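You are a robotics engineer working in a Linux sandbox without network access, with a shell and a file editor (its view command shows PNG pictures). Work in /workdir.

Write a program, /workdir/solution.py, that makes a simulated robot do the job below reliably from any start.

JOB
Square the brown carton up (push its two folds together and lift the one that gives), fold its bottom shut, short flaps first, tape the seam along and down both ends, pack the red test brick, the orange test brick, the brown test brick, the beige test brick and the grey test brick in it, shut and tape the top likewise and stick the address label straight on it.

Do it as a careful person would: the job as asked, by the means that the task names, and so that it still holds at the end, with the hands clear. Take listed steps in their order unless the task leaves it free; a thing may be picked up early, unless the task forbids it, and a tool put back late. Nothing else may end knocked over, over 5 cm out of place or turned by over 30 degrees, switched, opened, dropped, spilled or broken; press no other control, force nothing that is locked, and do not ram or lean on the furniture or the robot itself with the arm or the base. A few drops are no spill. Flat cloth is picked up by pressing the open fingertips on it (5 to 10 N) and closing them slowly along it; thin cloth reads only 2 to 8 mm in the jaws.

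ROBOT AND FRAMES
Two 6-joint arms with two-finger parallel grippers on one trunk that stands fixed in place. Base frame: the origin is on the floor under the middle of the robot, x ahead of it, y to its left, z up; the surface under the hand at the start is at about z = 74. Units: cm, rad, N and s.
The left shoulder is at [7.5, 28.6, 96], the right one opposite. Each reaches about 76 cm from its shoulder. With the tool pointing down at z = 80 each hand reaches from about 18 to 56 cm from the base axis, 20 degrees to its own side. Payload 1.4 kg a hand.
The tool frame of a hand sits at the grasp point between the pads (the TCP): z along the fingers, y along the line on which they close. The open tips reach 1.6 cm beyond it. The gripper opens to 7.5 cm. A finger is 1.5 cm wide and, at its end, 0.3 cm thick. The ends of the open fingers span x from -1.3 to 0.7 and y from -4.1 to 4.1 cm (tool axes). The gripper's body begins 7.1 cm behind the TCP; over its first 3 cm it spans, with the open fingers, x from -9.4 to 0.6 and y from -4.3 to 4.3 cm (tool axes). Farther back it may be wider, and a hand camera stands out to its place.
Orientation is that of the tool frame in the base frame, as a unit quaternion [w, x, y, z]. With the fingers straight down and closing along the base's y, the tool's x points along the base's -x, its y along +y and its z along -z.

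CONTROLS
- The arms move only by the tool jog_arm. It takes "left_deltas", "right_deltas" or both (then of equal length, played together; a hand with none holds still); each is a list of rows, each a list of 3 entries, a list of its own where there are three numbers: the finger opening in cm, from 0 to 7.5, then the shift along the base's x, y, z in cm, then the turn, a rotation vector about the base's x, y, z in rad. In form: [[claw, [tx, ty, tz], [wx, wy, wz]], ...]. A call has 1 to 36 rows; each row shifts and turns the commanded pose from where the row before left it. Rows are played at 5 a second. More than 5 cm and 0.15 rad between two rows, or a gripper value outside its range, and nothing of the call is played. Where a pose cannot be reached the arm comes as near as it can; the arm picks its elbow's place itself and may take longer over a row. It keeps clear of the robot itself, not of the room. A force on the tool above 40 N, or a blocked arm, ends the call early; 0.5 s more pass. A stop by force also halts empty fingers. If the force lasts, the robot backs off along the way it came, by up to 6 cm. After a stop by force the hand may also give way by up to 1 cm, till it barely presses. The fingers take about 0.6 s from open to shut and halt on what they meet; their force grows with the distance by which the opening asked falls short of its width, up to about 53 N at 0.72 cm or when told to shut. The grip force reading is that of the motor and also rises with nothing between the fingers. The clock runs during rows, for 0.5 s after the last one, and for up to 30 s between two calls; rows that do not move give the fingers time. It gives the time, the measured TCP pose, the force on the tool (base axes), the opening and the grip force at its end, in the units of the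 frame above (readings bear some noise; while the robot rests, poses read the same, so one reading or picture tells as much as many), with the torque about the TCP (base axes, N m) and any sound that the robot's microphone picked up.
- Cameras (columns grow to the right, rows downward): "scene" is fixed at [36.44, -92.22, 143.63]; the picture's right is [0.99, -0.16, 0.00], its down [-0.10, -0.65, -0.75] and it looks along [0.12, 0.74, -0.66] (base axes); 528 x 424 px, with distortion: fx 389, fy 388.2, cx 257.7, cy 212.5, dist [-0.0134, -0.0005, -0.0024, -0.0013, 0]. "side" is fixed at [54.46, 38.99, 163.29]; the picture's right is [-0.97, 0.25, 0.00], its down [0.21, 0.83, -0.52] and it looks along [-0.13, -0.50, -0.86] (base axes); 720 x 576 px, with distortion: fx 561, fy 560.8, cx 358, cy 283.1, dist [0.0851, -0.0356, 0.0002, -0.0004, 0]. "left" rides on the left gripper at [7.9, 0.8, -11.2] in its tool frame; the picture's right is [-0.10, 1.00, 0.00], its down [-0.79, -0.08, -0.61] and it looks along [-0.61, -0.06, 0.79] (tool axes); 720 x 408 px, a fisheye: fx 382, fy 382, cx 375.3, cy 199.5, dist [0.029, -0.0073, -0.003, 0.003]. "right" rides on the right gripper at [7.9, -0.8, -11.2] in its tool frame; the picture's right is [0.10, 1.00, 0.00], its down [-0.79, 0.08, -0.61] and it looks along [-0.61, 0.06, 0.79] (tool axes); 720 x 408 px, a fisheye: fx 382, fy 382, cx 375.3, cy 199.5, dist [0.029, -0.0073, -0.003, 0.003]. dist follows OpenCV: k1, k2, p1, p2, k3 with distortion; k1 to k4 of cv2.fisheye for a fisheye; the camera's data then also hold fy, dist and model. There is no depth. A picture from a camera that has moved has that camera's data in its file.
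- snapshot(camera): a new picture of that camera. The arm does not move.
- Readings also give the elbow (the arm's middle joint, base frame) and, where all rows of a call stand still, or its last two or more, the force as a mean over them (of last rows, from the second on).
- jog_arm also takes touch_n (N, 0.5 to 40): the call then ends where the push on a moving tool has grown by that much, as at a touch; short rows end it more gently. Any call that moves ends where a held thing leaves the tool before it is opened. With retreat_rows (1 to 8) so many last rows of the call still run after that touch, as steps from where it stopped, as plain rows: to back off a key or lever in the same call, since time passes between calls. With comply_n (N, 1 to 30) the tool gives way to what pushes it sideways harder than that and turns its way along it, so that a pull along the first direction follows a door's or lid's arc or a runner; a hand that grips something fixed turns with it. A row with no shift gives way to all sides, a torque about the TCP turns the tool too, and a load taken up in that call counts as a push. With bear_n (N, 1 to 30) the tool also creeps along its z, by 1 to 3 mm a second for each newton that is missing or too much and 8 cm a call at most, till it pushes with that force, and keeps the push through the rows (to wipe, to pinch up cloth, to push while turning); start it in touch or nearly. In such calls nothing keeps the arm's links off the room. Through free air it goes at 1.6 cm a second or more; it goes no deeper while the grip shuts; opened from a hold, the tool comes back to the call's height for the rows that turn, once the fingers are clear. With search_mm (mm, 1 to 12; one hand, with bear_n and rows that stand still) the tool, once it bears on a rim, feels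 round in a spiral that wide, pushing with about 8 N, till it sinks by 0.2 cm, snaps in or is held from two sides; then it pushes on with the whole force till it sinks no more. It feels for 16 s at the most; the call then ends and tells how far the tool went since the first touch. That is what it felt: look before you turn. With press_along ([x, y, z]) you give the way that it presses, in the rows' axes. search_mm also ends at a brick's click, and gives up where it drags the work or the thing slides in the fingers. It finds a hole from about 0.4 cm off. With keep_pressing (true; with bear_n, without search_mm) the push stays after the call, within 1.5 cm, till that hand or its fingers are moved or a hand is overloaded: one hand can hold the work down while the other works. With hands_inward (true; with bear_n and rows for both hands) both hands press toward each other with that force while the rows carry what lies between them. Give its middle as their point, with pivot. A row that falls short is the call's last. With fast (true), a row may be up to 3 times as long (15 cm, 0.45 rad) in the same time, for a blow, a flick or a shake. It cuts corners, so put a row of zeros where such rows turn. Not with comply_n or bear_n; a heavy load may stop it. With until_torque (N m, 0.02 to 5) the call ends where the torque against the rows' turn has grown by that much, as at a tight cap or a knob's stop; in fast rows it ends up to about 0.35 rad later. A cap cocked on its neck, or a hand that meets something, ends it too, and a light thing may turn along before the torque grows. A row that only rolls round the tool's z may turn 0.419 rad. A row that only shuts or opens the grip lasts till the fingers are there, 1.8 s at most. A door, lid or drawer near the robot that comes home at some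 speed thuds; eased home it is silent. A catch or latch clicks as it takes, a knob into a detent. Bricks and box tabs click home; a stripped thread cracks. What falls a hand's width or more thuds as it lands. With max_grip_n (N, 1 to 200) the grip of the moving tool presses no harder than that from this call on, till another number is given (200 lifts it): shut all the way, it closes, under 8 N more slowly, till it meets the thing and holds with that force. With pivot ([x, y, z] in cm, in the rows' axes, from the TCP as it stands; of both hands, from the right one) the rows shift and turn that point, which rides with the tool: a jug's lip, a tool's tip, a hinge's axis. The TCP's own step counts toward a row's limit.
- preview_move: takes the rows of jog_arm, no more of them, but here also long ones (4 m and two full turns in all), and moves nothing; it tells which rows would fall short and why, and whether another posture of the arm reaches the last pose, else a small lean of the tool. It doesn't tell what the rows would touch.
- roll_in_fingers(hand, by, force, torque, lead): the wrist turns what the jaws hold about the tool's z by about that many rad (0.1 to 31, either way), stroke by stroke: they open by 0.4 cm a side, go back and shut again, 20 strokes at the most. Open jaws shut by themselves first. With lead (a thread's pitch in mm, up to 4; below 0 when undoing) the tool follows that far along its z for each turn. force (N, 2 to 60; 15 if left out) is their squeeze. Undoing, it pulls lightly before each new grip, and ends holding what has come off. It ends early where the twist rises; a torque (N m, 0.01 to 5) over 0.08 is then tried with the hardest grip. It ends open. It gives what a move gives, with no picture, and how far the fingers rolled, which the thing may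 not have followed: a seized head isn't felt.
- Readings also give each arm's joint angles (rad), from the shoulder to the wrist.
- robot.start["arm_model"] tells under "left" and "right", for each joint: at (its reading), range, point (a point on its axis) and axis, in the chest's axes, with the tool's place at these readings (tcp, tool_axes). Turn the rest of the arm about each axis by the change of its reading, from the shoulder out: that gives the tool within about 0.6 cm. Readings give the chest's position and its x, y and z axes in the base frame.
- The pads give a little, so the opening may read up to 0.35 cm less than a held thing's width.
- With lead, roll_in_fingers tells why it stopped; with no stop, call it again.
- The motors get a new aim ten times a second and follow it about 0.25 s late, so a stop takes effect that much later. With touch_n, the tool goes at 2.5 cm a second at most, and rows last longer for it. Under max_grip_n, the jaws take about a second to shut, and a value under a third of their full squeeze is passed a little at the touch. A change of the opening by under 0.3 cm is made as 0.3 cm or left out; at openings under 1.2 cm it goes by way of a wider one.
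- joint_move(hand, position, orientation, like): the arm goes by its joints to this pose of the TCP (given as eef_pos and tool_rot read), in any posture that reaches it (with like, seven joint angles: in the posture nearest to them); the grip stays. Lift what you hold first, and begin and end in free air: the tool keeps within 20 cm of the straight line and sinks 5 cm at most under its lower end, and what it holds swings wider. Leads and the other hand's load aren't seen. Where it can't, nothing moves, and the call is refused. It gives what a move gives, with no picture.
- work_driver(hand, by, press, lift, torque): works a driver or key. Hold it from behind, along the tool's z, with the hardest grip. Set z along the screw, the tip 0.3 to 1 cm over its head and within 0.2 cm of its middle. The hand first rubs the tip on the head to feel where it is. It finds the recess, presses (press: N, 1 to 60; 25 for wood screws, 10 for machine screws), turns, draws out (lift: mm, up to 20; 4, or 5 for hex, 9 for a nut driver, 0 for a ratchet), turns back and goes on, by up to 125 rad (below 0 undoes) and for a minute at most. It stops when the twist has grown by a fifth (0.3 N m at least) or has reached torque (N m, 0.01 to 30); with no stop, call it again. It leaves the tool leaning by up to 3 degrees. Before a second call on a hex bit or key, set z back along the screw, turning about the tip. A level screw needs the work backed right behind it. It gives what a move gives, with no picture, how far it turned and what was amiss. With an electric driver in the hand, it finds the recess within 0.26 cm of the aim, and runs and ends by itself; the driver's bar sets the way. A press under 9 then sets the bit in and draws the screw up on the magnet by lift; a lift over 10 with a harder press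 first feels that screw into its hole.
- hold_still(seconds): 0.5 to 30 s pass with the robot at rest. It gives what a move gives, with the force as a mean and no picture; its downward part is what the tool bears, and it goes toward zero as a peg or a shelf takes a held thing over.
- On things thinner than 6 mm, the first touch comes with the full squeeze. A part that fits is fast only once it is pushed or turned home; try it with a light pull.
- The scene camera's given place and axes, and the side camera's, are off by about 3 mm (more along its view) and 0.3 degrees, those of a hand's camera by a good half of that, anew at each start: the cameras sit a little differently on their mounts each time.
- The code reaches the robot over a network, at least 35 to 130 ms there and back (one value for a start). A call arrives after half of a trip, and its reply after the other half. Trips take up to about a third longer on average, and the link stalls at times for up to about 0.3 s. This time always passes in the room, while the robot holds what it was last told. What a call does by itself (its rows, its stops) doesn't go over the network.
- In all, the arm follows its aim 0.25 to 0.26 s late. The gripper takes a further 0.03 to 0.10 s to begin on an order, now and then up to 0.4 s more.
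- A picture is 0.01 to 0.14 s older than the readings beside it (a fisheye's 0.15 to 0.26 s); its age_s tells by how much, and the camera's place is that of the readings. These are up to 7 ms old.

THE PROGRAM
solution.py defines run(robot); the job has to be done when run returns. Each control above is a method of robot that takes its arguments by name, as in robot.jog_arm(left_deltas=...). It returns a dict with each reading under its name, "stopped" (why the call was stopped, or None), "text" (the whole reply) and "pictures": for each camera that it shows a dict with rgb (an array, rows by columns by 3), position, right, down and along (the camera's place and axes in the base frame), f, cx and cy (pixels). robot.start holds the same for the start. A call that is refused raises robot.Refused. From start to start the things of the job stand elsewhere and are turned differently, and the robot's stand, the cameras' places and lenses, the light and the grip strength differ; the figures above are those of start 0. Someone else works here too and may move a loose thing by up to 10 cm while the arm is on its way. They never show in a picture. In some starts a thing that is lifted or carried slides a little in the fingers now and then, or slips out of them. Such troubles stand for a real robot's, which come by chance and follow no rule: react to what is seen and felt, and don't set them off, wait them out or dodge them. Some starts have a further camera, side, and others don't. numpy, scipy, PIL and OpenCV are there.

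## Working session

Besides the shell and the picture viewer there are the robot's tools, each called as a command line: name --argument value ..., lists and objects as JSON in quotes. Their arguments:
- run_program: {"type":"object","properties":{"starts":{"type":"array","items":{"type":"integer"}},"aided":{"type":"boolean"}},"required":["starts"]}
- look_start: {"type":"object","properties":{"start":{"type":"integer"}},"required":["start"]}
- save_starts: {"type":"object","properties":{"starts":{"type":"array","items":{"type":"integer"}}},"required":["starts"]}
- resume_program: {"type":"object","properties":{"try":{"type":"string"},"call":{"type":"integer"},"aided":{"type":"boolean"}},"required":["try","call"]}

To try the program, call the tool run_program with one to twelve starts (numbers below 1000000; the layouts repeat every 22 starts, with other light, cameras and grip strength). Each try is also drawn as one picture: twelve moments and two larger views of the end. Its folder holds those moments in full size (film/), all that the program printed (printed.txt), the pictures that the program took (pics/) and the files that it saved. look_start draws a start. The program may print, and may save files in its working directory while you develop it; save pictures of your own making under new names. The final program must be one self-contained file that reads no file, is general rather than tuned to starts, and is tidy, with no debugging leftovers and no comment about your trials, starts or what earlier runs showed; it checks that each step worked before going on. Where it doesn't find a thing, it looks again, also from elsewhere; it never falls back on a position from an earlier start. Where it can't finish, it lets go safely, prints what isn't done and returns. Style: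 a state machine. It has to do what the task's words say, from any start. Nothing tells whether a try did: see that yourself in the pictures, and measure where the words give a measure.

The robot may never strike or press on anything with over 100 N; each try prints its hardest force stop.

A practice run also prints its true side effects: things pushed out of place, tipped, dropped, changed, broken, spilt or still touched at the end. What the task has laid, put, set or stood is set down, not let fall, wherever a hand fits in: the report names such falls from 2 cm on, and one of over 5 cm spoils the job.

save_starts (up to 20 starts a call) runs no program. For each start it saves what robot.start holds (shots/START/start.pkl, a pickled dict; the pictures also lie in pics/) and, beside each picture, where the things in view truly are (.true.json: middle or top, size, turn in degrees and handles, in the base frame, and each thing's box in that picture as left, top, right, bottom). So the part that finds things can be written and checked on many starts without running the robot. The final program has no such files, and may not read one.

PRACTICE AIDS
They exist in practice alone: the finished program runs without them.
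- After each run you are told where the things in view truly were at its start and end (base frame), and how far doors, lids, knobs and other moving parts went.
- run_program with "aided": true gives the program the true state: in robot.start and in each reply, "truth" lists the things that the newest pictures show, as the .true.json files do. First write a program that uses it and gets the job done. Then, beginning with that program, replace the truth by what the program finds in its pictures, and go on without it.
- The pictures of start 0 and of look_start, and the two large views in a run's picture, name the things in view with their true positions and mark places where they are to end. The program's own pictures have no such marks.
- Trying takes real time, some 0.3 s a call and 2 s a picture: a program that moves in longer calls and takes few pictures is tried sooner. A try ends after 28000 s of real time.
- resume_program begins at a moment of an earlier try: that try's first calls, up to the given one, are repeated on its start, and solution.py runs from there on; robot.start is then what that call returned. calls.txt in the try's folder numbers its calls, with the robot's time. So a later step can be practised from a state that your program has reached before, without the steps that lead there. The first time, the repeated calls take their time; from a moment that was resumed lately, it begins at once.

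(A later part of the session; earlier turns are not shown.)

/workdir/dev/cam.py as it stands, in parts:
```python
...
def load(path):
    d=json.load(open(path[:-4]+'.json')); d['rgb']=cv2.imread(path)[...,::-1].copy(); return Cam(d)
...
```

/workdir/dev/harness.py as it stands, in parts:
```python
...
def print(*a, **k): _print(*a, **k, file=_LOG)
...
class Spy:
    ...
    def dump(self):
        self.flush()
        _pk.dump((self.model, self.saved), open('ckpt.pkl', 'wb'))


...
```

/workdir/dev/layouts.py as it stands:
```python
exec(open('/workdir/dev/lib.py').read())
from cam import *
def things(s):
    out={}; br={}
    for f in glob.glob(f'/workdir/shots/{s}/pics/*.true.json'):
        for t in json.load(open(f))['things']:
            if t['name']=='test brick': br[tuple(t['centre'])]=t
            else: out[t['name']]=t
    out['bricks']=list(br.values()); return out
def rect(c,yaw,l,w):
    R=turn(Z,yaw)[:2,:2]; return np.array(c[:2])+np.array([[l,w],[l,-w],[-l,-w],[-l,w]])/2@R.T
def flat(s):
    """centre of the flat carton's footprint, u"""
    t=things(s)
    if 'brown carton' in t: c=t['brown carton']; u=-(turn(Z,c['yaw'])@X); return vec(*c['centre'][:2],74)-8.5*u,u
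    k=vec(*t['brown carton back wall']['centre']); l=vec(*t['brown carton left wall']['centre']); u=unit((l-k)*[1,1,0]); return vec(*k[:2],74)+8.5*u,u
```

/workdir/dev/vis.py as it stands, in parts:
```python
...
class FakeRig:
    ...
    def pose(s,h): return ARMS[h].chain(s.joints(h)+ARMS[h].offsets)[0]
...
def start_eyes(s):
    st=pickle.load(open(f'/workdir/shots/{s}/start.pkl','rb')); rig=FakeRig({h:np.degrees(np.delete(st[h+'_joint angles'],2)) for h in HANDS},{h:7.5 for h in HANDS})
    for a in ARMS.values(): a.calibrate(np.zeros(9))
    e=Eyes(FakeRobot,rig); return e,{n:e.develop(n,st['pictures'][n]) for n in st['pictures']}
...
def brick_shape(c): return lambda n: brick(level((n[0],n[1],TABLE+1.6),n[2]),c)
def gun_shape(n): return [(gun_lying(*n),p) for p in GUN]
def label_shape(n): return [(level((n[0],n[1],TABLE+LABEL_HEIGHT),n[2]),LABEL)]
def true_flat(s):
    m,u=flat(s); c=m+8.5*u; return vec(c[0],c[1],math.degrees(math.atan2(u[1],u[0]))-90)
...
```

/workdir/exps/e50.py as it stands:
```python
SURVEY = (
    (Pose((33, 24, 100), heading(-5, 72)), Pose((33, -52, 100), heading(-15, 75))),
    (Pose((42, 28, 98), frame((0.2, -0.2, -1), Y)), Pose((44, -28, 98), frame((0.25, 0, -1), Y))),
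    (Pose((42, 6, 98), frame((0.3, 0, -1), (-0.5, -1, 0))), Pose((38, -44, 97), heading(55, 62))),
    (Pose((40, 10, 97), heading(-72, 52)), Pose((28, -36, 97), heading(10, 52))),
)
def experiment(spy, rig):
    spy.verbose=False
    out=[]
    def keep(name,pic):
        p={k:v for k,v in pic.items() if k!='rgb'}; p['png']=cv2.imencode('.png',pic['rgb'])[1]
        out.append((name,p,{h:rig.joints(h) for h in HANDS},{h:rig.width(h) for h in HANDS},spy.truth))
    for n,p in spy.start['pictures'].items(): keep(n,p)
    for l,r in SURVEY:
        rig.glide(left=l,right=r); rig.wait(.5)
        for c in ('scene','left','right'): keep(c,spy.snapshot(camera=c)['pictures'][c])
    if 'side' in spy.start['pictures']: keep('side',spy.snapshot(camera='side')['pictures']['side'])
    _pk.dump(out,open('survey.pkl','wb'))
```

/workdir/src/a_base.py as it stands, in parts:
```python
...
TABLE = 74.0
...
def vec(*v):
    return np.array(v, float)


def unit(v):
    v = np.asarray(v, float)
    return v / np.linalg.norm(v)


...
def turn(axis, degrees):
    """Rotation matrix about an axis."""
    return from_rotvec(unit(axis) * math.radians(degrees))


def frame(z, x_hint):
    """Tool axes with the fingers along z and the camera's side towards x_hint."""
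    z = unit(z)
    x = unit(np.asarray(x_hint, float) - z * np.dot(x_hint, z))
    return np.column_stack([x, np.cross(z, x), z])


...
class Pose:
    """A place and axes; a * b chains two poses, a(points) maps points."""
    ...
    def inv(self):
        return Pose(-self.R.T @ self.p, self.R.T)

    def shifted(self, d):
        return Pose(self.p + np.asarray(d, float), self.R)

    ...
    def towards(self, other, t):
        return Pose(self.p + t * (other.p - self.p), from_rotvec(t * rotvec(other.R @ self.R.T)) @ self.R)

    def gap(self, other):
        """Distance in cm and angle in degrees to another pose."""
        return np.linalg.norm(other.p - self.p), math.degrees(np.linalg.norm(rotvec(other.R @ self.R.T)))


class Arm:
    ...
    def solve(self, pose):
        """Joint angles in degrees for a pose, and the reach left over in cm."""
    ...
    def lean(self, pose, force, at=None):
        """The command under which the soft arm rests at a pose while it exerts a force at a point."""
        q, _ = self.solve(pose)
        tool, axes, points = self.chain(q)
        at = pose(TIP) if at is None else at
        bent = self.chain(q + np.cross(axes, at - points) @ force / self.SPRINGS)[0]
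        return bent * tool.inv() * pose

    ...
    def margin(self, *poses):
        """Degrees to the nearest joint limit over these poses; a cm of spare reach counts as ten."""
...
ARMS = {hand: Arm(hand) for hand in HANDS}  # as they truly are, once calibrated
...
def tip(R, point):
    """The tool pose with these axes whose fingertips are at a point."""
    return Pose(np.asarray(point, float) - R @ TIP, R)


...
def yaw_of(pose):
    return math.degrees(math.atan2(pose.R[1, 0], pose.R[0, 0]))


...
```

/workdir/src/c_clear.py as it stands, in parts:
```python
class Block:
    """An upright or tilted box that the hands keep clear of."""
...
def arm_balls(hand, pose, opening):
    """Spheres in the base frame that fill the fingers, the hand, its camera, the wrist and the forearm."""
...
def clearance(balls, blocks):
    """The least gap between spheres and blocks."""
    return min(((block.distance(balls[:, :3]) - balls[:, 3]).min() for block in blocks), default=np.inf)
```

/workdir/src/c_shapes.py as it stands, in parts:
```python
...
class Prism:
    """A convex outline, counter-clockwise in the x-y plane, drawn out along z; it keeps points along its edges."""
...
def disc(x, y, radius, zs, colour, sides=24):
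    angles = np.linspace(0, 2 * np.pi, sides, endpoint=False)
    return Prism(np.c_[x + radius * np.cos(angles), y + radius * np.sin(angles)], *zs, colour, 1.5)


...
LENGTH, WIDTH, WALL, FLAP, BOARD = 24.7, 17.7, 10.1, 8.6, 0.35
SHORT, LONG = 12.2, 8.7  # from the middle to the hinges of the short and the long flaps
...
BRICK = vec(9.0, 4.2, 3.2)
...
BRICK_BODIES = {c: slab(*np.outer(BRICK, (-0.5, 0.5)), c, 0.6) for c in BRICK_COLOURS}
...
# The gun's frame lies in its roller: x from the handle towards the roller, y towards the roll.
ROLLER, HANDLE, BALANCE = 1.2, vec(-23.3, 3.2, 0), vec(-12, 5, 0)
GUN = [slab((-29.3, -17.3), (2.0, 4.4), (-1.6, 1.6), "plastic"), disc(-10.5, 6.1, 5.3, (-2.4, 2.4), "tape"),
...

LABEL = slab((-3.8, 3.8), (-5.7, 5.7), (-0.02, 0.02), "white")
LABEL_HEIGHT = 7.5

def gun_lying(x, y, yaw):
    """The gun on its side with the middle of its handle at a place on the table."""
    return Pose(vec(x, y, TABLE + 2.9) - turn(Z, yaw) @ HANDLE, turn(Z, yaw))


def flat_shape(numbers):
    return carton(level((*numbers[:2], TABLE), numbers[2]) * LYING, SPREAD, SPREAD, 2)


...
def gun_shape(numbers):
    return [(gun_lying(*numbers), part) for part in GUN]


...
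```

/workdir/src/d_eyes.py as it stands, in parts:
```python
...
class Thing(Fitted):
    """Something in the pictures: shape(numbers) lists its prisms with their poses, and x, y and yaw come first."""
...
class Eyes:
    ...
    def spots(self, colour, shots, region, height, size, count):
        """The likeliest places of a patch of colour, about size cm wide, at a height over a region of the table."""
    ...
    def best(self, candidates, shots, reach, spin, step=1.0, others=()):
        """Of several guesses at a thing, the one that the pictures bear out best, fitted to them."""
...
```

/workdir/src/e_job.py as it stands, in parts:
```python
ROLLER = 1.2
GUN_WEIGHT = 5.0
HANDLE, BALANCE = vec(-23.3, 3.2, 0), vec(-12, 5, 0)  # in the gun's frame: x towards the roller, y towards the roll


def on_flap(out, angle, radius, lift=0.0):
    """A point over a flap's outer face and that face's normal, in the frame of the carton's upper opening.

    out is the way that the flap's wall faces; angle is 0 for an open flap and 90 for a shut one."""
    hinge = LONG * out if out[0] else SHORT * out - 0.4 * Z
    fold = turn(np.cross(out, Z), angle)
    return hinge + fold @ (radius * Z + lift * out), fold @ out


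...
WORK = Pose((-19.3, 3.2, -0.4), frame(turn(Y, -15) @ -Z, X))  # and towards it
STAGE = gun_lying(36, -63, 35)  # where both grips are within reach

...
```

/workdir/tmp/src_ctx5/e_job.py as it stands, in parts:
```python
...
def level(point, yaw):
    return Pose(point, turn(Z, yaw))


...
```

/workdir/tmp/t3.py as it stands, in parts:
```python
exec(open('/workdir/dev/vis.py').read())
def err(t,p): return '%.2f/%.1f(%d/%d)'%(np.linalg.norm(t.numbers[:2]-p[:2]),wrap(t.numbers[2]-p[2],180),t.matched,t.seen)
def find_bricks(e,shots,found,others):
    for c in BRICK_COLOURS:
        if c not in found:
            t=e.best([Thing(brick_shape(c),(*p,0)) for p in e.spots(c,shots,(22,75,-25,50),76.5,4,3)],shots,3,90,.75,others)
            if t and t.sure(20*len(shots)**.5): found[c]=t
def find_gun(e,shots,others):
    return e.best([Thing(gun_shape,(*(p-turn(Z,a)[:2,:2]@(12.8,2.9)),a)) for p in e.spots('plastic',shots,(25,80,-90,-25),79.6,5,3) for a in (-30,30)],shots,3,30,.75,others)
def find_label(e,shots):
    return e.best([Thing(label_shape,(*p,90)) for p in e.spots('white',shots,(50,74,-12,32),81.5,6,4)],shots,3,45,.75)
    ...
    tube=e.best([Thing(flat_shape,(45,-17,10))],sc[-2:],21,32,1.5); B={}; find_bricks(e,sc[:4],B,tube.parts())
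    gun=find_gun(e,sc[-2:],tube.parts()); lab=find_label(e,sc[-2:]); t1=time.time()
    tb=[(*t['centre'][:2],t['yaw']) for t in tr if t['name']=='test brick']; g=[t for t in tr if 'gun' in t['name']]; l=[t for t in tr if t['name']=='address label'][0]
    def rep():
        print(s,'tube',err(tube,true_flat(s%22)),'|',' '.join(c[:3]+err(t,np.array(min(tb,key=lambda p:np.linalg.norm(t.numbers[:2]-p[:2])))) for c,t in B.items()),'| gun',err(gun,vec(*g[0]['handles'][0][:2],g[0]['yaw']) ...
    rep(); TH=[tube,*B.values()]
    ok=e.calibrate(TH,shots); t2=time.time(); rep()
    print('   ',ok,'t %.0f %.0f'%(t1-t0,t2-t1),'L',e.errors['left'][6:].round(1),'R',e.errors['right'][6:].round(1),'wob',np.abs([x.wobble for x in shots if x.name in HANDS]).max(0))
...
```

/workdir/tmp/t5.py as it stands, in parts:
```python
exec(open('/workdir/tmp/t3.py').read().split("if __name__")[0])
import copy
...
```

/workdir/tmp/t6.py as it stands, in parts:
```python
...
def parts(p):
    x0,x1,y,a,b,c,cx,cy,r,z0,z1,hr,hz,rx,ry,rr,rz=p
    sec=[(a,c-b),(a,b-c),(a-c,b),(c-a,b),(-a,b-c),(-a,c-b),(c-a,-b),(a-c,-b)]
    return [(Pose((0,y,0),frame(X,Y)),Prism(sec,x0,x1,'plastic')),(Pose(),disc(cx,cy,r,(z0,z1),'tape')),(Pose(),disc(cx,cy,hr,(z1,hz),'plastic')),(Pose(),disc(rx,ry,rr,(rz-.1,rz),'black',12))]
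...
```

```bash
cd /workdir; for d in runs/052_*; do echo $d $(stat -c %y $d/log.txt | cut -c12-19) $(stat -c %y $d/survey.pkl | cut -c12-19) $(stat -c %y $d/film.png | cut -c12-19); done; stat -c %y exps/e50.py
python3 - <<'E'
p='/workdir/src/c_shapes.py'; s=open(p).read()
i=s.index("ROLLER, HANDLE, BALANCE ="); j=s.index("LABEL = slab")
s=s[:i]+'''ROLLER, ROLL, BALANCE = 1.2, vec(-10.45, 5.9, 0), vec(-12, 5, 0)
HANDLE = [(a * x, a * y) for a in (1, -1) for x, y in ((1.05, -1.3), (1.05, 1.3), (0.75, 1.6), (-0.75, 1.6))]
GUN = [(Pose((0, 3.2, 0), frame(X, Y)), Prism(HANDLE, -29.2, -16.6, "plastic")),
       (Pose(ROLL), disc(0, 0, 5.33, (-2.4, 2.5), "tape")), (Pose(ROLL), disc(0, 0, 3.6, (2.5, 2.55), "plastic")),
       (Pose(), disc(0, 0, ROLLER, (2.5, 2.6), "hole", 12))]

'''+s[j:]
s=s.replace('''    """The gun on its side with the middle of its handle at a place on the table."""
    return Pose(vec(x, y, TABLE + 2.9) - turn(Z, yaw) @ HANDLE, turn(Z, yaw))''','''    """The gun on its side with the middle of its roll at a place on the table."""
    return level((x, y, TABLE + 2.9), yaw) * Pose(-ROLL)''')
s=s.replace("[(gun_lying(*numbers), part) for part in GUN]","[(gun_lying(*numbers) * pose, part) for pose, part in GUN]")
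open(p,'w').write(s)
p='/workdir/src/e_job.py'; s=open(p).read()
s=s[s.index("\n\ndef on_flap"):]
i=s.index("def gun_lying"); j=s.index("CARRY = ")
s=s[:i]+"GUN_WEIGHT = 5.0\n"+s[j:].replace("gun_lying(36, -63, 35)","gun_lying(45, -53.4, 35)")
open(p,'w').write(s)
p='/workdir/dev/vis.py'; s=open(p).read()
s=s.replace("def gun_shape(n): return [(gun_lying(*n),p) for p in GUN]\n","def true_gun_numbers(t): return vec(*(vec(*t['handles'][0][:2])+turn(Z,t['yaw'])[:2,:2]@(12.95,2.6)),t['yaw'])\n")
open(p,'w').write(s)
p='/workdir/tmp/t3.py'; s=open(p).read()
s=s.replace("Thing(gun_shape,(*(p-turn(Z,a)[:2,:2]@(12.8,2.9)),a)) for p in e.spots('plastic',shots,(25,80,-90,-25),79.6,5,3) for a in (-30,30)],shots,3,30,.75","Thing(gun_shape,(*p,15)) for p in e.spots('plastic',shots,(30,85,-90,-25),79.5,5,3)],shots,2.25,60,.75")
s=s.replace("vec(*g[0]['handles'][0][:2],g[0]['yaw'])","true_gun_numbers(g[0])").replace("TH=[tube,*B.values()]","TH=[tube,*B.values(),gun]").replace("lab=find_label(e,sc[-2:]); t1","lab=None; t1").replace("t2=time.time(); rep()","lab=find_label(e,shots[3:]); find_bricks(e,shots,B,tube.parts()); t2=time.time(); rep()").replace("    rep(); TH","    TH")
open(p,'w').write(s)
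E
python3 tmp/t3.py 46 50 51 56 60 49 55 | grep -v '^    s' | cut -c1-230
```

```text
runs/052_start46 05:03:55 05:04:50 00:00:00
runs/052_start49 05:04:30 05:05:19 00:00:00
runs/052_start50 05:03:56 05:04:48 00:00:00
runs/052_start51 05:03:55 05:04:50 00:00:00
runs/052_start55 05:04:38 05:05:26 00:00:00
runs/052_start56 05:03:56 05:04:44 00:00:00
runs/052_start60 05:04:36 05:05:22 00:00:00
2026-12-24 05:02:44.256175279 +0000
46 tube 0.14/0.2(1611/1680) | red0.24/0.3(652/687) ora0.47/0.2(550/567) bro0.29/0.4(709/734) bei0.37/-0.8(573/665) gre0.24/-0.0(617/728) | gun 0.15/-0.0(990/1105) label 0.44/-0.2(253/269)
    True t 5 17 L [ 0.2  0.3  0.1  7.1  2.4 -1.5 -0.2  1.  -0. ] R [ 0.2  0.1 -0.1 -0.3  0.5 -0.6 -0.3 -0.  -0.2] wob [0.15 0.22 0.37 0.33 0.4  0.44]
50 tube 0.80/-0.1(1550/1608) | red1.01/0.3(577/604) ora1.22/0.1(621/657) bro0.99/-0.5(600/620) gre1.22/0.1(659/753) bei1.41/-0.2(524/608) | gun 0.53/-0.7(998/1153) label 0.75/-0.3(355/376)
    True t 4 12 L [-0.2  0.5 -0.3 -5.7 -0.9 -1.2  0.   0.5  0.4] R [ 0.   0.1 -0.2  1.8  0.   4.7  0.2  0.5 -0.1] wob [0.03 0.09 0.04 0.18 0.13 0.09]
51 tube 0.72/-0.6(1706/1753) | red1.01/-0.7(801/845) ora1.24/-1.1(640/670) bro0.93/-0.3(752/797) bei1.23/-0.7(728/803) gre1.14/0.2(718/832) | gun 0.69/-0.4(948/1101) label 0.77/-0.6(387/410)
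    True t 3 12 L [-0.5  0.4  0.   0.8 -0.3  1.7  0.   1.2 -0. ] R [-0.4  0.  -0.2  5.  -1.1  0.5  0.1  0.1  0. ] wob [0.17 0.28 0.19 0.19 0.38 0.31]
56 tube 0.91/-0.7(1587/1626) | red1.26/-1.4(666/680) ora1.46/-1.1(683/717) bro1.18/-1.4(699/709) bei1.62/-0.3(517/649) gre1.46/-0.4(473/635) | gun 0.74/-0.3(807/945) label 0.92/-1.1(250/279)
    True t 4 14 L [ 2.1 -0.  -0.3 -2.7 -0.5  1.8  0.9  0.8  0.4] R [-0.3  0.1 -0.   0.8 -0.2 -1.7  0.3  0.5  0.1] wob [0.13 0.12 0.13 0.24 0.32 0.17]
60 tube 0.21/0.3(1648/1737) | red0.40/-0.4(546/589) ora0.30/0.0(635/661) bro0.13/0.7(714/733) bei0.33/-0.3(572/684) gre0.28/-0.1(662/786) | gun 0.49/-0.4(943/1104) label 0.13/-0.2(273/287)
    True t 4 15 L [-0.2  0.3  0.1  2.5 -1.7 -0.5  0.   0.5  0. ] R [-0.   0.3 -0.1 -5.7  2.2 -3.1  0.2  0.6 -0. ] wob [0.09 0.14 0.32 0.4  0.28 0.16]
49 tube 0.41/-0.5(1471/1548) | red0.68/-0.3(542/561) ora0.67/-1.1(697/808) bro0.55/0.1(655/679) bei0.78/-0.5(717/770) gre0.51/-0.2(601/638) | gun 0.51/-0.6(758/921) label 0.42/-0.5(331/342)
    True t 3 12 L [ 0.4  0.5 -0.1  2.  -1.  -1.  -0.1  1.3  0.2] R [-0.4  0.3  0.2  1.6  1.8 -3.7  0.1  0.1 -0.3] wob [0.22 0.13 0.23 0.39 0.4  0.26]
55 tube 0.47/-1.0(1541/1616) | red0.82/-0.3(737/750) ora0.99/-0.4(736/741) bro0.84/-1.3(726/742) bei1.12/0.5(445/531) gre0.91/-0.4(638/781) | gun 0.32/-0.1(750/899) label 0.51/-0.2(408/421)
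    True t 4 13 L [ 0.3  0.2 -0.3 -1.  -0.1 -2.7  0.4  0.8  0.3] R [-0.6  0.1 -0.  -3.1 -0.6  0.6  0.   0.8 -0.1] wob [0.25 0.15 0.22 0.24 0.31 0.19]
```

```bash
cd /workdir; grep -l "left away" runs/*/log.txt | head; f=$(grep -l "left away" runs/*/log.txt | sed -n 1p); cut -c1-200 $f | sed -E 's/stops so far.*//' | head -44
```

```text
runs/016_start4/log.txt
[[-0.96 -0.    0.28]
 [ 0.07  0.97  0.23]
 [-0.27  0.24 -0.93]]
#1 t4 jog l p[47.   2.9 78.1] F[-0.  1.  2.] w0.00 | r p[ 46.6 -39.4  79. ] F[ 4. -2.  1.] w7.50 
#2 t7 jog l p[46.3  3.4 75.8] F[-8.  4. 10.] w0.00 | r p[ 45.7 -39.1  76.6] F[-2.  0.  8.] w7.48 
   TRUE down kbf 0; ktf 0; kw 178; lbf 0; lw 2; rbf -0; rtf -0; rw 2; carton [47.0, -11.5, 74.2] yaw -90.0 tilt 0
#5 t10 jog l p[46.1 -0.1 75.7] F[-7.  7.  6.] w0.00 | r p[ 46.  -38.   76.7] F[  3. -10.   5.] w7.50 
#6 t12 jog l p[46.1 -0.4 75.8] F[-0. 10.  5.] w0.00 | r p[ 45.9 -37.5  76.7] F[  3. -17.   4.] w7.50 
   TRUE 14N kbf 0; kw 178; lbf 0; ltf 0; lw 2; rbf -0; rtf -0; rw 2; carton [46.9, -12.2, 74.2] yaw -89.0 tilt 0
#7 t15 jog l p[46.1 -0.7 75.9] F[-5. 22.  6.] w0.00 | r p[ 46.6 -37.   77.8] F[ -0. -23.  -2.] w7.51 
   TRUE 24N kbf 0; kw 178; lbf 0; ltf 0; lw 2; rbf -0; rtf -0; rw 2; carton [47.2, -12.2, 74.4] yaw -88.0 tilt 1
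#8 t17 jog l p[46.1 -0.7 75.9] F[-2. 20.  5.] w0.00 | r p[ 47.2 -36.8  79.2] F[  3. -24.  -1.] w7.51 
   TRUE th 12 kbf 0; kw 170; lbf 0; ltf 0; lw 10; rbf -0; rtf -0; rw 10; carton [47.4, -12.1, 74.2] yaw -87.0 tilt 0
#9 t18 jog l p[46.1 -0.5 75.8] F[ 2. 13.  5.] w0.00 | r p[ 47.4 -36.3  82. ] F[ -1. -18.   1.] w7.51 
   TRUE th 20 kbf 0; kw 160; lbf 0; ltf 0; lw 20; rbf -0; rtf -0; rw 20; carton [47.4, -12.1, 74.2] yaw -87.0 tilt 0
#10 t21 jog l p[46.1 -0.2 75.7] F[0. 7. 6.] w0.00 | r p[ 47.6 -35.5  84.6] F[  1. -11.   0.] w7.50 
   TRUE th 30 kbf 0; kw 151; lbf 0; ltf 0; lw 29; rbf -0; rtf -0; rw 29; carton [47.5, -12.2, 74.2] yaw -86.0 tilt 0
#11 t22 jog l p[46.1 -0.1 75.7] F[-1.  4.  6.] w0.00 | r p[ 47.4 -31.9  88. ] F[ 0. -7.  1.] w7.50 
   TRUE th 45 kbf 0; kw 131; lbf 0; ltf 0; lw 49; rbf -0; rtf -0; rw 49; carton [47.5, -12.2, 74.2] yaw -87.0 tilt 0
#12 t24 jog l p[46.1 -0.  75.7] F[1. 2. 6.] w0.00 | r p[ 47.1 -27.3  90.8] F[ 2. -4.  1.] w7.50 
   TRUE th 60 kbf 0; kw 112; lbf 0; ltf 0; lw 68; rbf -0; rtf -0; rw 68; carton [47.5, -12.3, 74.2] yaw -87.0 tilt 0
#13 t26 jog l p[46.1 -0.  75.7] F[1. 3. 6.] w0.00 | r p[ 46.9 -24.2  91.9] F[-0. -4. -0.] w7.50 
   TRUE th 70 kbf 0; kw 100; lbf 0; ltf 0; lw 80; rbf -0; rtf -0; rw 80; carton [47.4, -12.3, 74.3] yaw -87.0 tilt 0
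   TRUE open kbf 0; kw 100; lbf 0; ltf 0; lw 80; rbf -0; rtf -0; rw 80; carton [47.4, -12.3, 74.3] yaw -87.0 tilt 0
#15 t29 jog l p[46.6 -6.9 75.6] F[ 0. -1. -1.] w0.00 | r p[ 46.4 -33.4  91.7] F[ 5. -4.  2.] w7.50 
   TRUE shifted kbf 0; kw 109; lbf 0; ltf 0; lw 71; rbf -0; rtf -0; rw 71; carton [47.4, -19.5, 74.5] yaw -89.0 tilt 1
#17 t31 jog l p[48.  -9.2 75.6] F[-3.  1.  0.] w0.00 | r p[ 45.6 -35.8  91.2] F[ 9. -4.  2.] w7.50 
   TRUE th 80 kbf 0; kw 109; lbf 0; ltf 0; lw 71; rbf -0; rtf -0; rw 71; carton [47.9, -21.8, 74.2] yaw -94.0 tilt 0
#18 t33 jog l p[ 48.5 -10.8  75.6] F[-7. 19. 11.] w0.00 | r p[ 45.6 -32.1  91.8] F[ 3. -4.  7.] w7.50 
   TRUE th 95 kbf 0; kw 89; lbf 0; ltf 0; lw 91; rbf -0; rtf -0; rw 91; carton [48.1, -23.1, 74.2] yaw -96.0 tilt 0
#19 t37 jog l p[46.4 10.8 96.7] F[ 0.  0. -2.] w0.00 
   TRUE left away kbf 0; ktf 0; kw 88; fbf 0; ftf 0; rbf -0; rtf -0; rw 92; carton [47.7, -22.9, 74.2] yaw -95.0 tilt 0
#21 t39 jog r p[ 45.7 -27.4  90.8] F[ 7. -2.  5.] w7.50 
   TRUE th 110 kbf 0; ktf 0; kw 71; fbf 0; ftf 0; rbf -0; rtf -0; rw 109; carton [47.6, -22.8, 74.2] yaw -95.0 tilt 0
#22 t41 jog r p[ 45.8 -23.8  88.9] F[ 3. -1.  4.] w7.50 
   TRUE th 125 kbf 0; ktf 0; kw 55; fbf 0; ftf 0; rbf -0; rtf -0; rw 125; carton [47.6, -22.8, 74.2] yaw -95.0 tilt 0
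#23 t43 jog r p[ 45.8 -21.5  87. ] F[ 4. -5.  9.] w7.49 
   TRUE th 140 kbf 0; ktf 0; kw 45; fbf 0; ftf 0; rbf -0; rtf -0; rw 135; carton [47.7, -22.6, 74.2] yaw -95.0 tilt 0
#24 t44 jog r p[ 46.4 -19.9  86.9] F[ 1. -6. 18.] w7.50 
   TRUE th 150 kbf 0; ktf 0; kw 45; fbf 0; ftf 0; rbf -0; rtf -0; rw 135; carton [48.4, -21.1, 74.2] yaw -95.0 tilt 0
#25 t46 jog r p[ 46.5 -19.8  86.8] F[ -2. -10.  26.] w7.50 
   TRUE th 156 kbf 0; ktf 0; kw 45; fbf 0; ftf 0; rbf -0; rtf -0; rw 135; carton [48.4, -21.0, 74.2] yaw -95.0 tilt 0
   TRUE over kbf 0; ktf 0; kw 45; fbf 0; ftf 0; rbf -0; rtf -0; rw 135; carton [48.4, -21.0, 74.2] yaw -95.0 tilt 0
#27 t48 jog r p[ 46.5 -20.6  87.3] F[-5.  1. -0.] w7.50 
```

```bash
cd /workdir && cat >> dev/vis.py <<'E'
def layout(s):
    t=things(s); l=t['address label']; f=true_flat(s)
    bricks=[Block(level((*b['centre'],),b['yaw']),BRICK) for b in t['bricks']]
    feeder=Block(level((*l['centre'][:2],77.75),l['yaw']+90)*Pose((2.6,0,0)),(11.8,12,7.5))
    return level((*f[:2],TABLE),f[2]),bricks,feeder
E
cat > tmp/t7.py <<'E'
exec(open('/workdir/dev/vis.py').read())
def pinch(middle, angle, bent):
    return middle * Pose(R=turn(Y, angle)) * Pose((-WALL / 2, 0, LONG), turn(Y, -bent)) * Pose((-6.8, 0, 0), frame(X, -Y))
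for s in range(22):
    F,bricks,feeder=layout(s); best=(-9,)
    for v in (0,-1.5,1.5,-3,3):
        for tilt in (0,.15):
            P=F*tip(frame((0.2,-tilt,-1),-X),(v,12.35+1.0,0)); c=min(clearance(arm_balls('left',P,0),bricks+[feeder]),1)-.05*abs(v)
            if c>best[0]: best=(c,v,tilt,ARMS['left'].margin(P))
    RR=frame((.3,.25,-1),-X); RR=frame(RR[:,2],np.cross(unit((0,1,.25)),RR[:,2]))
    def hook(th,sh): return F*tip(RR,vec(0,-12-sh-17*math.cos(math.radians(th)),17*math.sin(math.radians(th))-.85)+3.75*RR[:,1])
    mr=[round(ARMS['right'].margin(hook(*a))) for a in ((0,0),(70,0),(70,16),(95,16),(156,16))]
    ml=[round(ARMS['left'].margin(F*tip(frame((.2,-t,-1),-X),(0,12.35-sh,1.5)))) for sh,t in ((8,.5),(16,.5),(16,1.2))]
    M=F*Pose((0,-16,WIDTH/2)); mp=[round(ARMS['right'].margin(pinch(M,0,b).shifted(-d*M.R[:,0]))) for b,d in ((-15,0),(-15,5),(15,0),(15,5))]
    print(s,F.p[:2].round(0),'%.0f'%yaw_of(F),'A: %.1f v%.1f t%.2f m%.0f'%best,'hook',mr,'left',ml,'pinch',M.p[:2].round(0),mp)
E
python3 tmp/t7.py
```

```text
0 [ 47. -28.] 29 A: 1.0 v0.0 t0.00 m-41 hook [-64, -11, -134, -79, 29] left [-15, -94, -14] pinch [ 54. -42.] [-13, -36, -62, -82]
1 [52. -6.] 0 A: 0.5 v3.0 t0.00 m-1 hook [59, 34, 25, 29, 52] left [35, -3, 34] pinch [ 52. -22.] [11, 3, -61, -78]
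2 [ 40. -18.] 3 A: 1.0 v0.0 t0.00 m42 hook [60, 39, 23, 29, 56] left [62, 14, 54] pinch [ 40. -34.] [-16, -39, -151, -135]
3 [ 51. -19.] 5 A: 0.9 v1.5 t0.00 m-36 hook [40, 25, -19, 10, 48] left [-10, -67, -11] pinch [ 52. -35.] [4, -6, -71, -91]
4 [ 47. -12.] 0 A: 1.0 v0.0 t0.00 m40 hook [62, 39, 28, 32, 59] left [53, 8, 50] pinch [ 47. -28.] [-3, -9, -87, -77]
5 [ 52. -26.] 0 A: 0.9 v1.5 t0.00 m-101 hook [22, 21, -40, -6, 45] left [-75, -131, -77] pinch [ 52. -42.] [7, -2, -66, -85]
6 [ 52. -23.] -2 A: 1.0 v0.0 t0.00 m-71 hook [43, 27, -11, 13, 48] left [-57, -108, -59] pinch [ 52. -39.] [4, -6, -70, -91]
7 [ 50. -11.] 6 A: 1.0 v0.0 t0.00 m29 hook [50, 31, 12, 21, 51] left [43, -9, 42] pinch [ 52. -27.] [3, -7, -71, -91]
8 [ 47. -12.] 0 A: 1.0 v0.0 t0.00 m40 hook [62, 39, 28, 32, 59] left [53, 8, 50] pinch [ 47. -28.] [-3, -9, -87, -77]
9 [ 50. -13.] -2 A: 0.9 v1.5 t0.00 m-13 hook [58, 35, 23, 28, 55] left [11, -33, 10] pinch [ 50. -29.] [1, -7, -76, -88]
10 [ 52. -12.] 0 A: 1.0 v0.0 t0.00 m1 hook [55, 33, 20, 25, 52] left [12, -31, 11] pinch [ 52. -28.] [6, -3, -67, -87]
11 [ 47. -17.] 10 A: 1.0 v0.0 t0.00 m21 hook [43, 28, -7, 15, 50] left [39, -24, 37] pinch [ 50. -33.] [-1, -8, -80, -83]
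12 [ 39. -24.] 2 A: 1.0 v0.0 t0.00 m21 hook [55, 35, 17, 25, 56] left [40, -26, 37] pinch [ 39. -40.] [-9, -58, -161, -23]
13 [ 51. -16.] -2 A: 0.2 v-3.0 t0.00 m5 hook [54, 33, 19, 25, 53] left [-8, -53, -9] pinch [ 51. -31.] [2, -7, -74, -89]
14 [ 48. -13.] 14 A: 1.0 v0.0 t0.00 m40 hook [40, 26, -18, 11, 48] left [58, 3, 52] pinch [ 52. -28.] [3, -6, -72, -91]
15 [ 37. -17.] 5 A: 1.0 v0.0 t0.00 m48 hook [63, 39, 25, 30, 49] left [60, 41, 52] pinch [ 38. -33.] [-37, 0, -141, 16]
16 [ 45. -23.] 13 A: 1.0 v0.0 t0.00 m-3 hook [34, 24, -33, 4, 48] left [18, -53, 15] pinch [ 49. -39.] [5, 0, -78, -88]
17 [ 48. -14.] 19 A: 1.0 v0.0 t0.00 m38 hook [16, 20, -47, -10, 44] left [57, -1, 49] pinch [ 54. -29.] [8, -1, -66, -83]
18 [ 47. -14.] -4 A: 0.8 v-3.0 t0.00 m42 hook [65, 41, 30, 34, 61] left [36, -9, 35] pinch [ 46. -30.] [-5, -9, -92, -72]
19 [ 52. -23.] -5 A: 1.0 v0.0 t0.00 m-79 hook [46, 29, 2, 18, 50] left [-67, -114, -68] pinch [ 51. -39.] [2, -8, -73, -89]
20 [39. -8.] 22 A: 1.0 v0.0 t0.00 m55 hook [53, 35, 16, 24, 57] left [51, 47, 45] pinch [ 45. -23.] [-9, -9, -83, -154]
21 [44. -9.] 16 A: 1.0 v0.0 t0.00 m52 hook [51, 33, 13, 22, 54] left [61, 57, 52] pinch [ 48. -24.] [-4, -11, -86, -75]
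```

```bash
cd /workdir && cat > tmp/t7.py <<'E'
exec(open('/workdir/dev/vis.py').read())
L,R=ARMS['left'],ARMS['right']
def pinch(middle, angle, bent):
    return middle * Pose(R=turn(Y, angle)) * Pose((-WALL / 2, 0, LONG), turn(Y, -bent)) * Pose((-6.8, 0, 0), frame(X, -Y))
for yaw in (0,15,30):
  for y in (-25,-35,-45):
    print(yaw,y,[next((d for d in range(10,80,5) if R.margin(*[(level((x,y,TABLE+WIDTH/2),yaw)*Pose((-11.8,0,LONG))*Pose(R=turn(Y,d))*Pose((-b,0,0),frame(X,-Y))) for b in (0,5)])>5),None) for x in (38,42,46,50,54)])
for s in range(22):
    F,bricks,feeder=layout(s); best=(-99,)
    wall=[Block(F*Pose((0,12.2,.3),turn(X,-60))*Pose((0,-8.5,0)),(27.3,17,.3))]
    for v,ahead,right in itertools.product((0,-2,2,-3.5,3.5),(0,15,30,45,55),(0,10,20,30,45)):
        Rm=turn(X,-right)@turn(Y,-ahead)@frame(-Z,-X)
        P=F*tip(Rm,(v,12.35+.9,0.1)); m=L.margin(P)
        if m<0: continue
        c=clearance(arm_balls('left',P,0),bricks+[feeder]); g=P.gap(L.lean(P,F.R@vec(0,-24,-7)))[0]
        sc=min(c,1.5,m/10,(9.5-g))-.04*abs(v)-.004*ahead-.002*abs(right-25)
        if sc>best[0]: best=(sc,v,ahead,right,c,m,g,clearance(arm_balls('left',P,0),wall))
    RR=turn(X,14)@turn(Y,-17)@frame(-Z,-X); P=F*tip(RR,vec(0,-29.2,.1)+3.75*RR[:,1])
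    print(s,F.p[:2].round(0),'%.0f'%yaw_of(F),'sc %.1f v%.1f ahead %d right %d clear %.1f margin %.0f gap %.1f wall %.1f'%best,'| hook m%.0f gap %.1f'%(R.margin(P),P.gap(R.lean(P,F.R@vec(0,24,2)))[0]))
E
python3 tmp/t7.py
```

```text
0 -25 [35, 35, 30, 25, 20]
0 -35 [45, 40, 35, 30, 25]
0 -45 [None, None, None, 25, 20]
15 -25 [45, 40, 35, 30, 25]
15 -35 [None, None, None, None, 20]
15 -45 [None, None, None, None, 10]
30 -25 [None, None, None, None, 15]
30 -35 [None, None, None, None, None]
30 -45 [None, None, None, None, None]
0 [ 47. -28.] 29 sc -2.0 v3.5 ahead 0 right 45 clear 0.5 margin 42 gap 11.3 wall 0.8 | hook m-64 gap 16.0
1 [52. -6.] 0 sc -1.5 v0.0 ahead 0 right 30 clear -1.3 margin 24 gap 11.0 wall 0.7 | hook m58 gap 13.7
2 [ 40. -18.] 3 sc -0.0 v-2.0 ahead 15 right 45 clear 0.2 margin 53 gap 8.7 wall 0.7 | hook m60 gap 14.4
3 [ 51. -19.] 5 sc -0.7 v3.5 ahead 0 right 45 clear -0.5 margin 16 gap 9.3 wall 0.8 | hook m40 gap 15.5
4 [ 47. -12.] 0 sc -0.4 v-3.5 ahead 0 right 30 clear 0.3 margin 60 gap 9.8 wall 0.7 | hook m62 gap 13.2
5 [ 52. -26.] 0 sc -1.6 v0.0 ahead 15 right 45 clear -1.2 margin 38 gap 11.0 wall 0.7 | hook m23 gap 15.9
6 [ 52. -23.] -2 sc -0.9 v-3.5 ahead 15 right 45 clear -0.6 margin 55 gap 10.2 wall 0.7 | hook m43 gap 15.3
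7 [ 50. -11.] 6 sc -0.8 v-3.5 ahead 0 right 30 clear -0.5 margin 62 gap 10.2 wall 0.7 | hook m50 gap 14.6
8 [ 47. -12.] 0 sc -0.4 v-3.5 ahead 0 right 30 clear 0.4 margin 60 gap 9.8 wall 0.7 | hook m62 gap 13.2
9 [ 50. -13.] -2 sc -1.2 v-3.5 ahead 30 right 45 clear -0.9 margin 56 gap 9.9 wall 0.6 | hook m57 gap 13.8
10 [ 52. -12.] 0 sc 0.6 v-2.0 ahead 0 right 45 clear 0.7 margin 46 gap 8.6 wall 0.8 | hook m54 gap 14.2
11 [ 47. -17.] 10 sc 0.3 v0.0 ahead 0 right 45 clear 0.3 margin 53 gap 8.0 wall 0.8 | hook m43 gap 15.4
12 [ 39. -24.] 2 sc 0.4 v-3.5 ahead 0 right 45 clear 0.5 margin 57 gap 8.4 wall 0.8 | hook m54 gap 15.3
13 [ 51. -16.] -2 sc -1.2 v-3.5 ahead 30 right 45 clear -0.3 margin 59 gap 10.4 wall 0.6 | hook m54 gap 14.2
14 [ 48. -13.] 14 sc -1.0 v3.5 ahead 0 right 45 clear -0.8 margin 52 gap 7.8 wall 0.8 | hook m40 gap 15.5
15 [ 37. -17.] 5 sc 0.4 v-3.5 ahead 0 right 45 clear 0.5 margin 53 gap 8.2 wall 0.8 | hook m62 gap 14.5
16 [ 45. -23.] 13 sc 0.1 v-2.0 ahead 0 right 45 clear 1.1 margin 58 gap 9.3 wall 0.8 | hook m33 gap 16.0
17 [ 48. -14.] 19 sc 0.3 v-3.5 ahead 0 right 45 clear 0.5 margin 59 gap 9.0 wall 0.8 | hook m18 gap 16.0
18 [ 47. -14.] -4 sc -0.7 v3.5 ahead 0 right 45 clear -0.5 margin 19 gap 9.4 wall 0.8 | hook m64 gap 12.9
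19 [ 52. -23.] -5 sc -1.3 v-3.5 ahead 15 right 45 clear -1.1 margin 52 gap 10.6 wall 0.7 | hook m46 gap 15.0
20 [39. -8.] 22 sc -0.8 v-3.5 ahead 0 right 45 clear -0.3 margin 30 gap 10.1 wall 0.8 | hook m52 gap 14.8
21 [44. -9.] 16 sc 0.4 v0.0 ahead 15 right 45 clear 0.5 margin 42 gap 8.5 wall 0.7 | hook m50 gap 14.7
```

```bash
cd /workdir && head -c 600 runs/016_start4/calls.txt; echo; grep -h -i "block" runs/*/log.txt | cut -c1-260 | head -12; python3 - <<'E'
import pickle,numpy as np,glob
m,sv=pickle.load(open('/workdir/runs/016_start4/ckpt.pkl','rb'))
for n in (6,7,8,9):
    d=pickle.loads(sv[n]); print(n,[(np.round(d['aim'][h][0],1),np.round(d['last'][h+'_eef_pos'],1)) for h in ('left','right')])
import re
for f in sorted(glob.glob('/workdir/runs/*/log.txt')):
    for l in open(f):
        if 'block' in l and l[0]=='#':
            n=int(l.split()[0][1:]); m,sv=pickle.load(open(f[:-7]+'ckpt.pkl','rb'))
            d=pickle.loads(sv[n-1]) if n-1 in sv else None
            if d: print(f[14:25],n,[(np.round(d['aim'][h][0]-np.array(d['last'][h+'_eef_pos']),1)) for h in ('left','right')])
E
```

```text
1 4.4 s jog_arm
2 7.1 s jog_arm
3 7.2 s snapshot
4 7.3 s snapshot
5 10.0 s jog_arm
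6 12.4 s jog_arm
7 15.3 s jog_arm
8 16.7 s jog_arm
9 18.5 s jog_arm
10 20.6 s jog_arm
11 22.4 s jog_arm
12 24.3 s jog_arm
13 25.9 s jog_arm
14 26.0 s snapshot
15 28.8 s jog_arm
16 28.9 s snapshot
17 31.1 s jog_arm
18 33.3 s jog_arm
19 36.7 s jog_arm
20 36.8 s snapshot
21 38.7 s jog_arm
22 40.7 s jog_arm
23 42.7 s jog_arm
24 44.4 s jog_arm
25 45.8 s jog_arm
26 45.9 s snapshot
27 48.3 s jog_arm
28 50.6 s jog_arm
29 52.6 s jog_arm
30 54.6 s jog_arm
31 56.3 s jog_arm
32 57.5 s jog_arm
33 57.7 s snapshot
34 64.5 s jo
#114 t390 jog l p[ 45.2 -15.   96.1] F[-0.  2. 13.] w7.50 stops so far: 3, the hardest at 40 N // stopped in row 16 (left hand): the arm was blocked (hand on something outside); the commanded pose is now the measured one
#117 t395 jog l p[ 46.  -14.9  96.9] F[ 0.  4. 16.] w3.46 stops so far: 3, the hardest at 40 N // stopped in row 7 (left hand): the arm was blocked (hand on something outside); the commanded pose is now the measured one
#113 t389 jog l p[ 48.8 -15.1  99. ] F[2. 4. 5.] w3.98 stops so far: 3, the hardest at 40 N // stopped in row 8 (left hand): the arm was blocked (hand on something outside); the commanded pose is now the measured one
#114 t393 jog l p[ 46.4 -14.2  94.9] F[2. 5. 9.] w3.98 stops so far: 4, the hardest at 40 N // stopped in row 18 (left hand): the arm was blocked (hand on something outside); the commanded pose is now the measured one
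#272 t707 jog l p[ 38.8 -19.5  87.5] F[-0.  1. 12.] w4.00 stops so far: 4, the hardest at 40 N // stopped in row 6 (left hand): the arm was blocked (hand on something outside); the commanded pose is now the measured one
#71 t169 jog l p[ 40.2 -22.5  96.4] F[-0.  2.  0.] w4.01 stops so far: 3, the hardest at 40 N // stopped in row 5 (left hand): the arm was blocked (hand on something outside); the commanded pose is now the measured one
#76 t178 jog l p[ 40.4 -22.8  97. ] F[-1.  1. 12.] w4.01 stops so far: 4, the hardest at 40 N // stopped in row 3 (left hand): the arm was blocked (hand on something outside); the commanded pose is now the measured one
BLOCKED -90 38 8.0 previous ('gap 8.8 cm 13.4 deg', array([0.2, 3.4, 4.8, 5.2, 1.4, 0.2]))
#78 t183 jog l p[ 40.  -22.2  97.1] F[-3.  2. 11.] w4.01 stops so far: 5, the hardest at 40 N // stopped in row 4 (left hand): the arm was blocked (hand on something outside); the commanded pose is now the measured one
BLOCKED -90 25 7.0 previous ('gap 8.8 cm 13.4 deg', array([0.2, 3.4, 4.8, 5.2, 1.4, 0.2]))
#84 t193 jog l p[ 40.7 -23.2  96.7] F[-3.  6. 13.] w4.01 stops so far: 6, the hardest at 40 N // stopped in row 3 (left hand): the arm was blocked (hand on something outside); the commanded pose is now the measured one
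BLOCKED -90 45 9.0 previous ('gap 9.1 cm 14.3 deg', array([ 0.1,  2. ,  7.6,  4.7,  0.8, -0.6]))
6 [(array([45.2, -4.9, 76.7]), array([46.1, -0.4, 75.8])), (array([ 44.1, -29.5,  77.2]), array([ 45.9, -37.5,  76.7]))]
7 [(array([44.1, -9.6, 79.7]), array([46.1, -0.7, 75.9])), (array([ 42.9, -24.7,  81. ]), array([ 46.6, -37. ,  77.8]))]
8 [(array([44.2, -9.8, 80.2]), array([46.1, -0.7, 75.9])), (array([ 43. , -24.4,  82.2]), array([ 47.2, -36.8,  79.2]))]
9 [(array([44.9, -6.9, 78.1]), array([46.1, -0.5, 75.8])), (array([ 44.3, -26.7,  83.5]), array([ 47.4, -36.3,  82. ]))]
029_start4/ 114 [array([-3.2,  0. , -2.3]), array([-2.3, -1.5, -3.1])]
030_start4/ 117 [array([ -4.6,   2.7, -10.3]), array([-2.4, -1.5, -3.1])]
031_start4/ 113 [array([-5.9,  0.6, -4.3]), array([-1.6, -1.5, -3. ])]
031_start4/ 114 [array([0., 0., 0.]), array([-2. , -1.6, -3.7])]
045_start4/ 272 [array([-2.3,  3.6, -5.7]), array([-3.8, -2.2, -2.3])]
046_start4/ 71 [array([-1.8,  3.4, -6.4]), array([-3.8,  0.3, -2.9])]
048_start4/ 76 [array([-1.9,  3.4, -6.9]), array([-4.1,  0.5, -3.2])]
048_start4/ 78 [array([-1.6,  2.7, -6.9]), array([-4.1,  0.4, -3.3])]
048_start4/ 84 [array([-2.3,  3.8, -6.9]), array([-4.1,  0.4, -3.3])]
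048_start4/ 87 [array([-2.2,  3.9, -7.4]), array([-4.1,  0.4, -3.2])]
```

```bash
cd /workdir && cat > tmp/t8.py <<'E'
exec(open('/workdir/dev/vis.py').read())
L,R=ARMS['left'],ARMS['right']
def path(lying,depth,side,skew,place,bend=16,dip=15):
    def pinch(middle, angle, bent):
        return middle * Pose(R=turn(Y, angle)) * Pose((-WALL / 2, 0, LONG), turn(Y, -bent)) * Pose((-6.8, 0, 0), turn(Z,skew)@frame(X, side*Y))
    g=pinch(lying,0,-dip); out=[g.shifted(-5*g.R[:,2]),g]
    edge_from = lying * Pose((depth, 0, -WIDTH / 2)); edge_to = place * Pose((-WIDTH / 2, 0, 0))
    for part, angle, bent, lift in ((0.25, 20, -10, 2), (0.65, 40, -8, 2.5), (1, 55, -7, 2), (1, 68, 0.1 * bend, -0.7), (1, 90, bend, -0.7)):
        edge = edge_from.towards(edge_to, part).shifted(lift * Z)
        out.append(pinch(edge * Pose(turn(Y, angle) @ vec(-depth, 0, WIDTH / 2)), angle, bent))
    return out+[out[-1].shifted(-5*out[-1].R[:,2])]
place=level((44.5,-26,TABLE),28)
for yaw in (0,15,30):
  for y in (-25,-35,-45):
    row=[]
    for x in (38,44,50,55):
        b=max((round(R.margin(*path(level((x,y,TABLE+WIDTH/2),yaw),13.65,side,sk,place))),side,sk) for side in (1,-1) for sk in range(-60,61,15)); row.append(b)
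    print(yaw,y,row)
for side,sk in ((1,45),(1,30),(-1,0),(1,60)):
  print(side,sk)
  for p in path(level((44,-35,TABLE+WIDTH/2),5),13.65,side,sk,place): print('  ',p.p.round(0),R.solve(p)[0].round(0),round(R.solve(p)[1]))
E
python3 tmp/t8.py | head -30
```

```text
0 -25 [(8, -1, -15), (11, -1, -30), (14, -1, -30), (19, -1, -30)]
0 -35 [(9, -1, -45), (9, -1, -45), (13, -1, -45), (17, -1, -45)]
0 -45 [(8, 1, 0), (9, -1, -60), (16, -1, -60), (20, -1, -45)]
15 -25 [(9, -1, -45), (9, -1, -45), (15, -1, -45), (22, -1, -45)]
15 -35 [(8, 1, 0), (8, 1, 0), (14, -1, -60), (20, -1, -60)]
15 -45 [(12, 1, -15), (18, 1, -15), (18, 1, -15), (18, 1, -15)]
30 -25 [(8, 1, 0), (8, 1, 0), (12, -1, -60), (17, -1, -60)]
30 -35 [(14, 1, -15), (15, 1, -15), (18, 1, -15), (18, 1, -15)]
30 -45 [(12, 1, -15), (19, 1, -30), (24, 1, -30), (24, 1, -30)]
1 45
   [ 29. -40.  94.] [-57.  37. 109.  93.  21. -50.] 17
   [ 32. -36.  93.] [-48.  31. 117.  73.  14. -30.] 19
   [ 35. -36. 102.] [-42.  23.  97.  88.  24.  -8.] 13
   [ 37. -34. 107.] [-33.  29.  73. 106.  37.   4.] 7
   [ 37. -30. 107.] [-23.  32.  64. 113.  46.  15.] 5
   [ 42. -27. 103.] [-16.  43.  54. 107.  45.  26.] 3
   [ 51. -23.  99.] [ -8.  71.  14. 116.  47.  39.] -2
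   [ 51. -26. 102.] [-12.  68.  14. 122.  48.  34.] -5
1 30
   [ 28. -39.  94.] [-62.  18. 129.  64.  15. -23.] 24
   [ 32. -36.  93.] [-51.   8. 143.  14.  13.  23.] 29
   [ 35. -36. 102.] [-44.   5. 114.  57.  26.  21.] 19
   [ 37. -34. 107.] [-34.  14.  86.  86.  40.  22.] 10
   [ 37. -30. 107.] [-23.  20.  74.  96.  51.  28.] 7
   [ 42. -27. 103.] [-15.  29.  68.  89.  53.  39.] 6
   [ 51. -23.  99.] [-6. 57. 31. 98. 57. 50.] 1
   [ 51. -26. 103.] [ -9.  61.  14. 113.  57.  46.] -2
-1 0
   [ 28. -36.  95.] [ -33.  -99.  181.   28.   53. -102.] 46
   [ 32. -36.  93.] [-17. -48. 185. -32.  69. -96.] 48
```

```bash
cd /workdir && cat > tmp/t9.py <<'E'
exec(open('/workdir/tmp/t3.py').read().split("if __name__")[0])
G={}
for s in range(22):
    e,sh=start_eyes(s); shots=[sh['scene'],sh['side']]; F,bricks,feeder=layout(s)
    g=find_gun(e,shots,flat_shape(true_flat(s))); G[s]=g.numbers
    loc=F.inv()*gun_lying(*g.numbers); pts=np.vstack([(loc*p)(pr.corners) for p,pr in GUN])
    bp=np.vstack([F.inv()(b.pose(BRICK_BODIES['red'].corners)) for b in bricks]); fp=F.inv()(feeder.pose(np.array([(a*5.9,b*6,0) for a in (-1,1) for b in (-1,1)])))
    print(s,g.numbers.round(0),g.matched,g.seen,'gun gap %.1f roll v %.0f'%(-29.3-pts[:,1].max(),loc(ROLL)[0]),'brick gap %.1f'%(bp[abs(bp[:,0])<14,1].min()-12.35),'feeder gap %.1f v %.0f'%(fp[:,1].min()-12.35,fp[:,0].min()))
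pickle.dump(G,open('/workdir/tmp/guns.pkl','wb'))
E
python3 tmp/t9.py
```

```text
0 [ 55. -64.  37.] 156 170 gun gap 1.0 roll v -10 brick gap 7.0 feeder gap -8.4 v 15
1 [ 57. -47.  10.] 172 182 gun gap 5.5 roll v 5 brick gap 0.5 feeder gap 6.1 v 8
2 [ 57. -54.   7.] 179 207 gun gap 2.1 roll v 15 brick gap 6.7 feeder gap 4.0 v 18
3 [ 57. -60.  11.] 149 157 gun gap 6.2 roll v 2 brick gap 1.4 feeder gap 2.6 v 13
4 [ 52. -52.  10.] 118 157 gun gap 6.1 roll v 5 brick gap 4.6 feeder gap 6.1 v 8
5 [ 57. -67.  10.] 204 212 gun gap 5.7 roll v 5 brick gap 1.3 feeder gap 6.2 v 8
6 [ 63. -59.  13.] 158 166 gun gap 1.0 roll v 12 brick gap 3.2 feeder gap 3.8 v 9
7 [ 56. -46.  12.] 203 212 gun gap 0.4 roll v 3 brick gap 3.3 feeder gap 0.8 v 9
8 [ 52. -52.  10.] 157 168 gun gap 5.9 roll v 5 brick gap 3.8 feeder gap 6.1 v 8
9 [ 52. -52.  11.] 124 133 gun gap 3.8 roll v 2 brick gap 2.5 feeder gap 8.2 v 4
10 [ 56. -52.  10.] 124 130 gun gap 5.7 roll v 4 brick gap 0.8 feeder gap 6.2 v 8
11 [ 61. -62.  16.] 94 101 gun gap 11.9 roll v 6 brick gap 7.7 feeder gap -3.9 v 21
12 [ 47. -58.  27.] 185 203 gun gap -0.3 roll v 7 brick gap 4.4 feeder gap 7.3 v 13
13 [ 67. -59.  14.] 185 191 gun gap 8.7 roll v 17 brick gap 1.2 feeder gap 1.1 v 12
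14 [ 57. -49.  29.] 160 174 gun gap 2.5 roll v -0 brick gap 3.1 feeder gap -4.2 v 17
15 [ 49. -62. -16.] 149 185 gun gap 11.3 roll v 8 brick gap 4.5 feeder gap 4.9 v 17
16 [ 54. -60.  -5.] 144 182 gun gap 2.5 roll v 0 brick gap 10.0 feeder gap -0.4 v 8
17 [ 65. -50.  11.] 160 172 gun gap 5.3 roll v 4 brick gap 3.0 feeder gap -1.2 v 21
18 [ 64. -49.   6.] 172 181 gun gap -0.7 roll v 19 brick gap 2.6 feeder gap 12.5 v 11
19 [ 59. -66.  16.] 104 111 gun gap 7.2 roll v 10 brick gap 3.4 feeder gap 4.4 v 8
20 [ 57. -45.   9.] 212 223 gun gap 5.8 roll v 3 brick gap 2.4 feeder gap -1.0 v 28
21 [ 56. -53. -12.] 134 141 gun gap 9.3 roll v -1 brick gap 3.8 feeder gap 7.8 v 15
```

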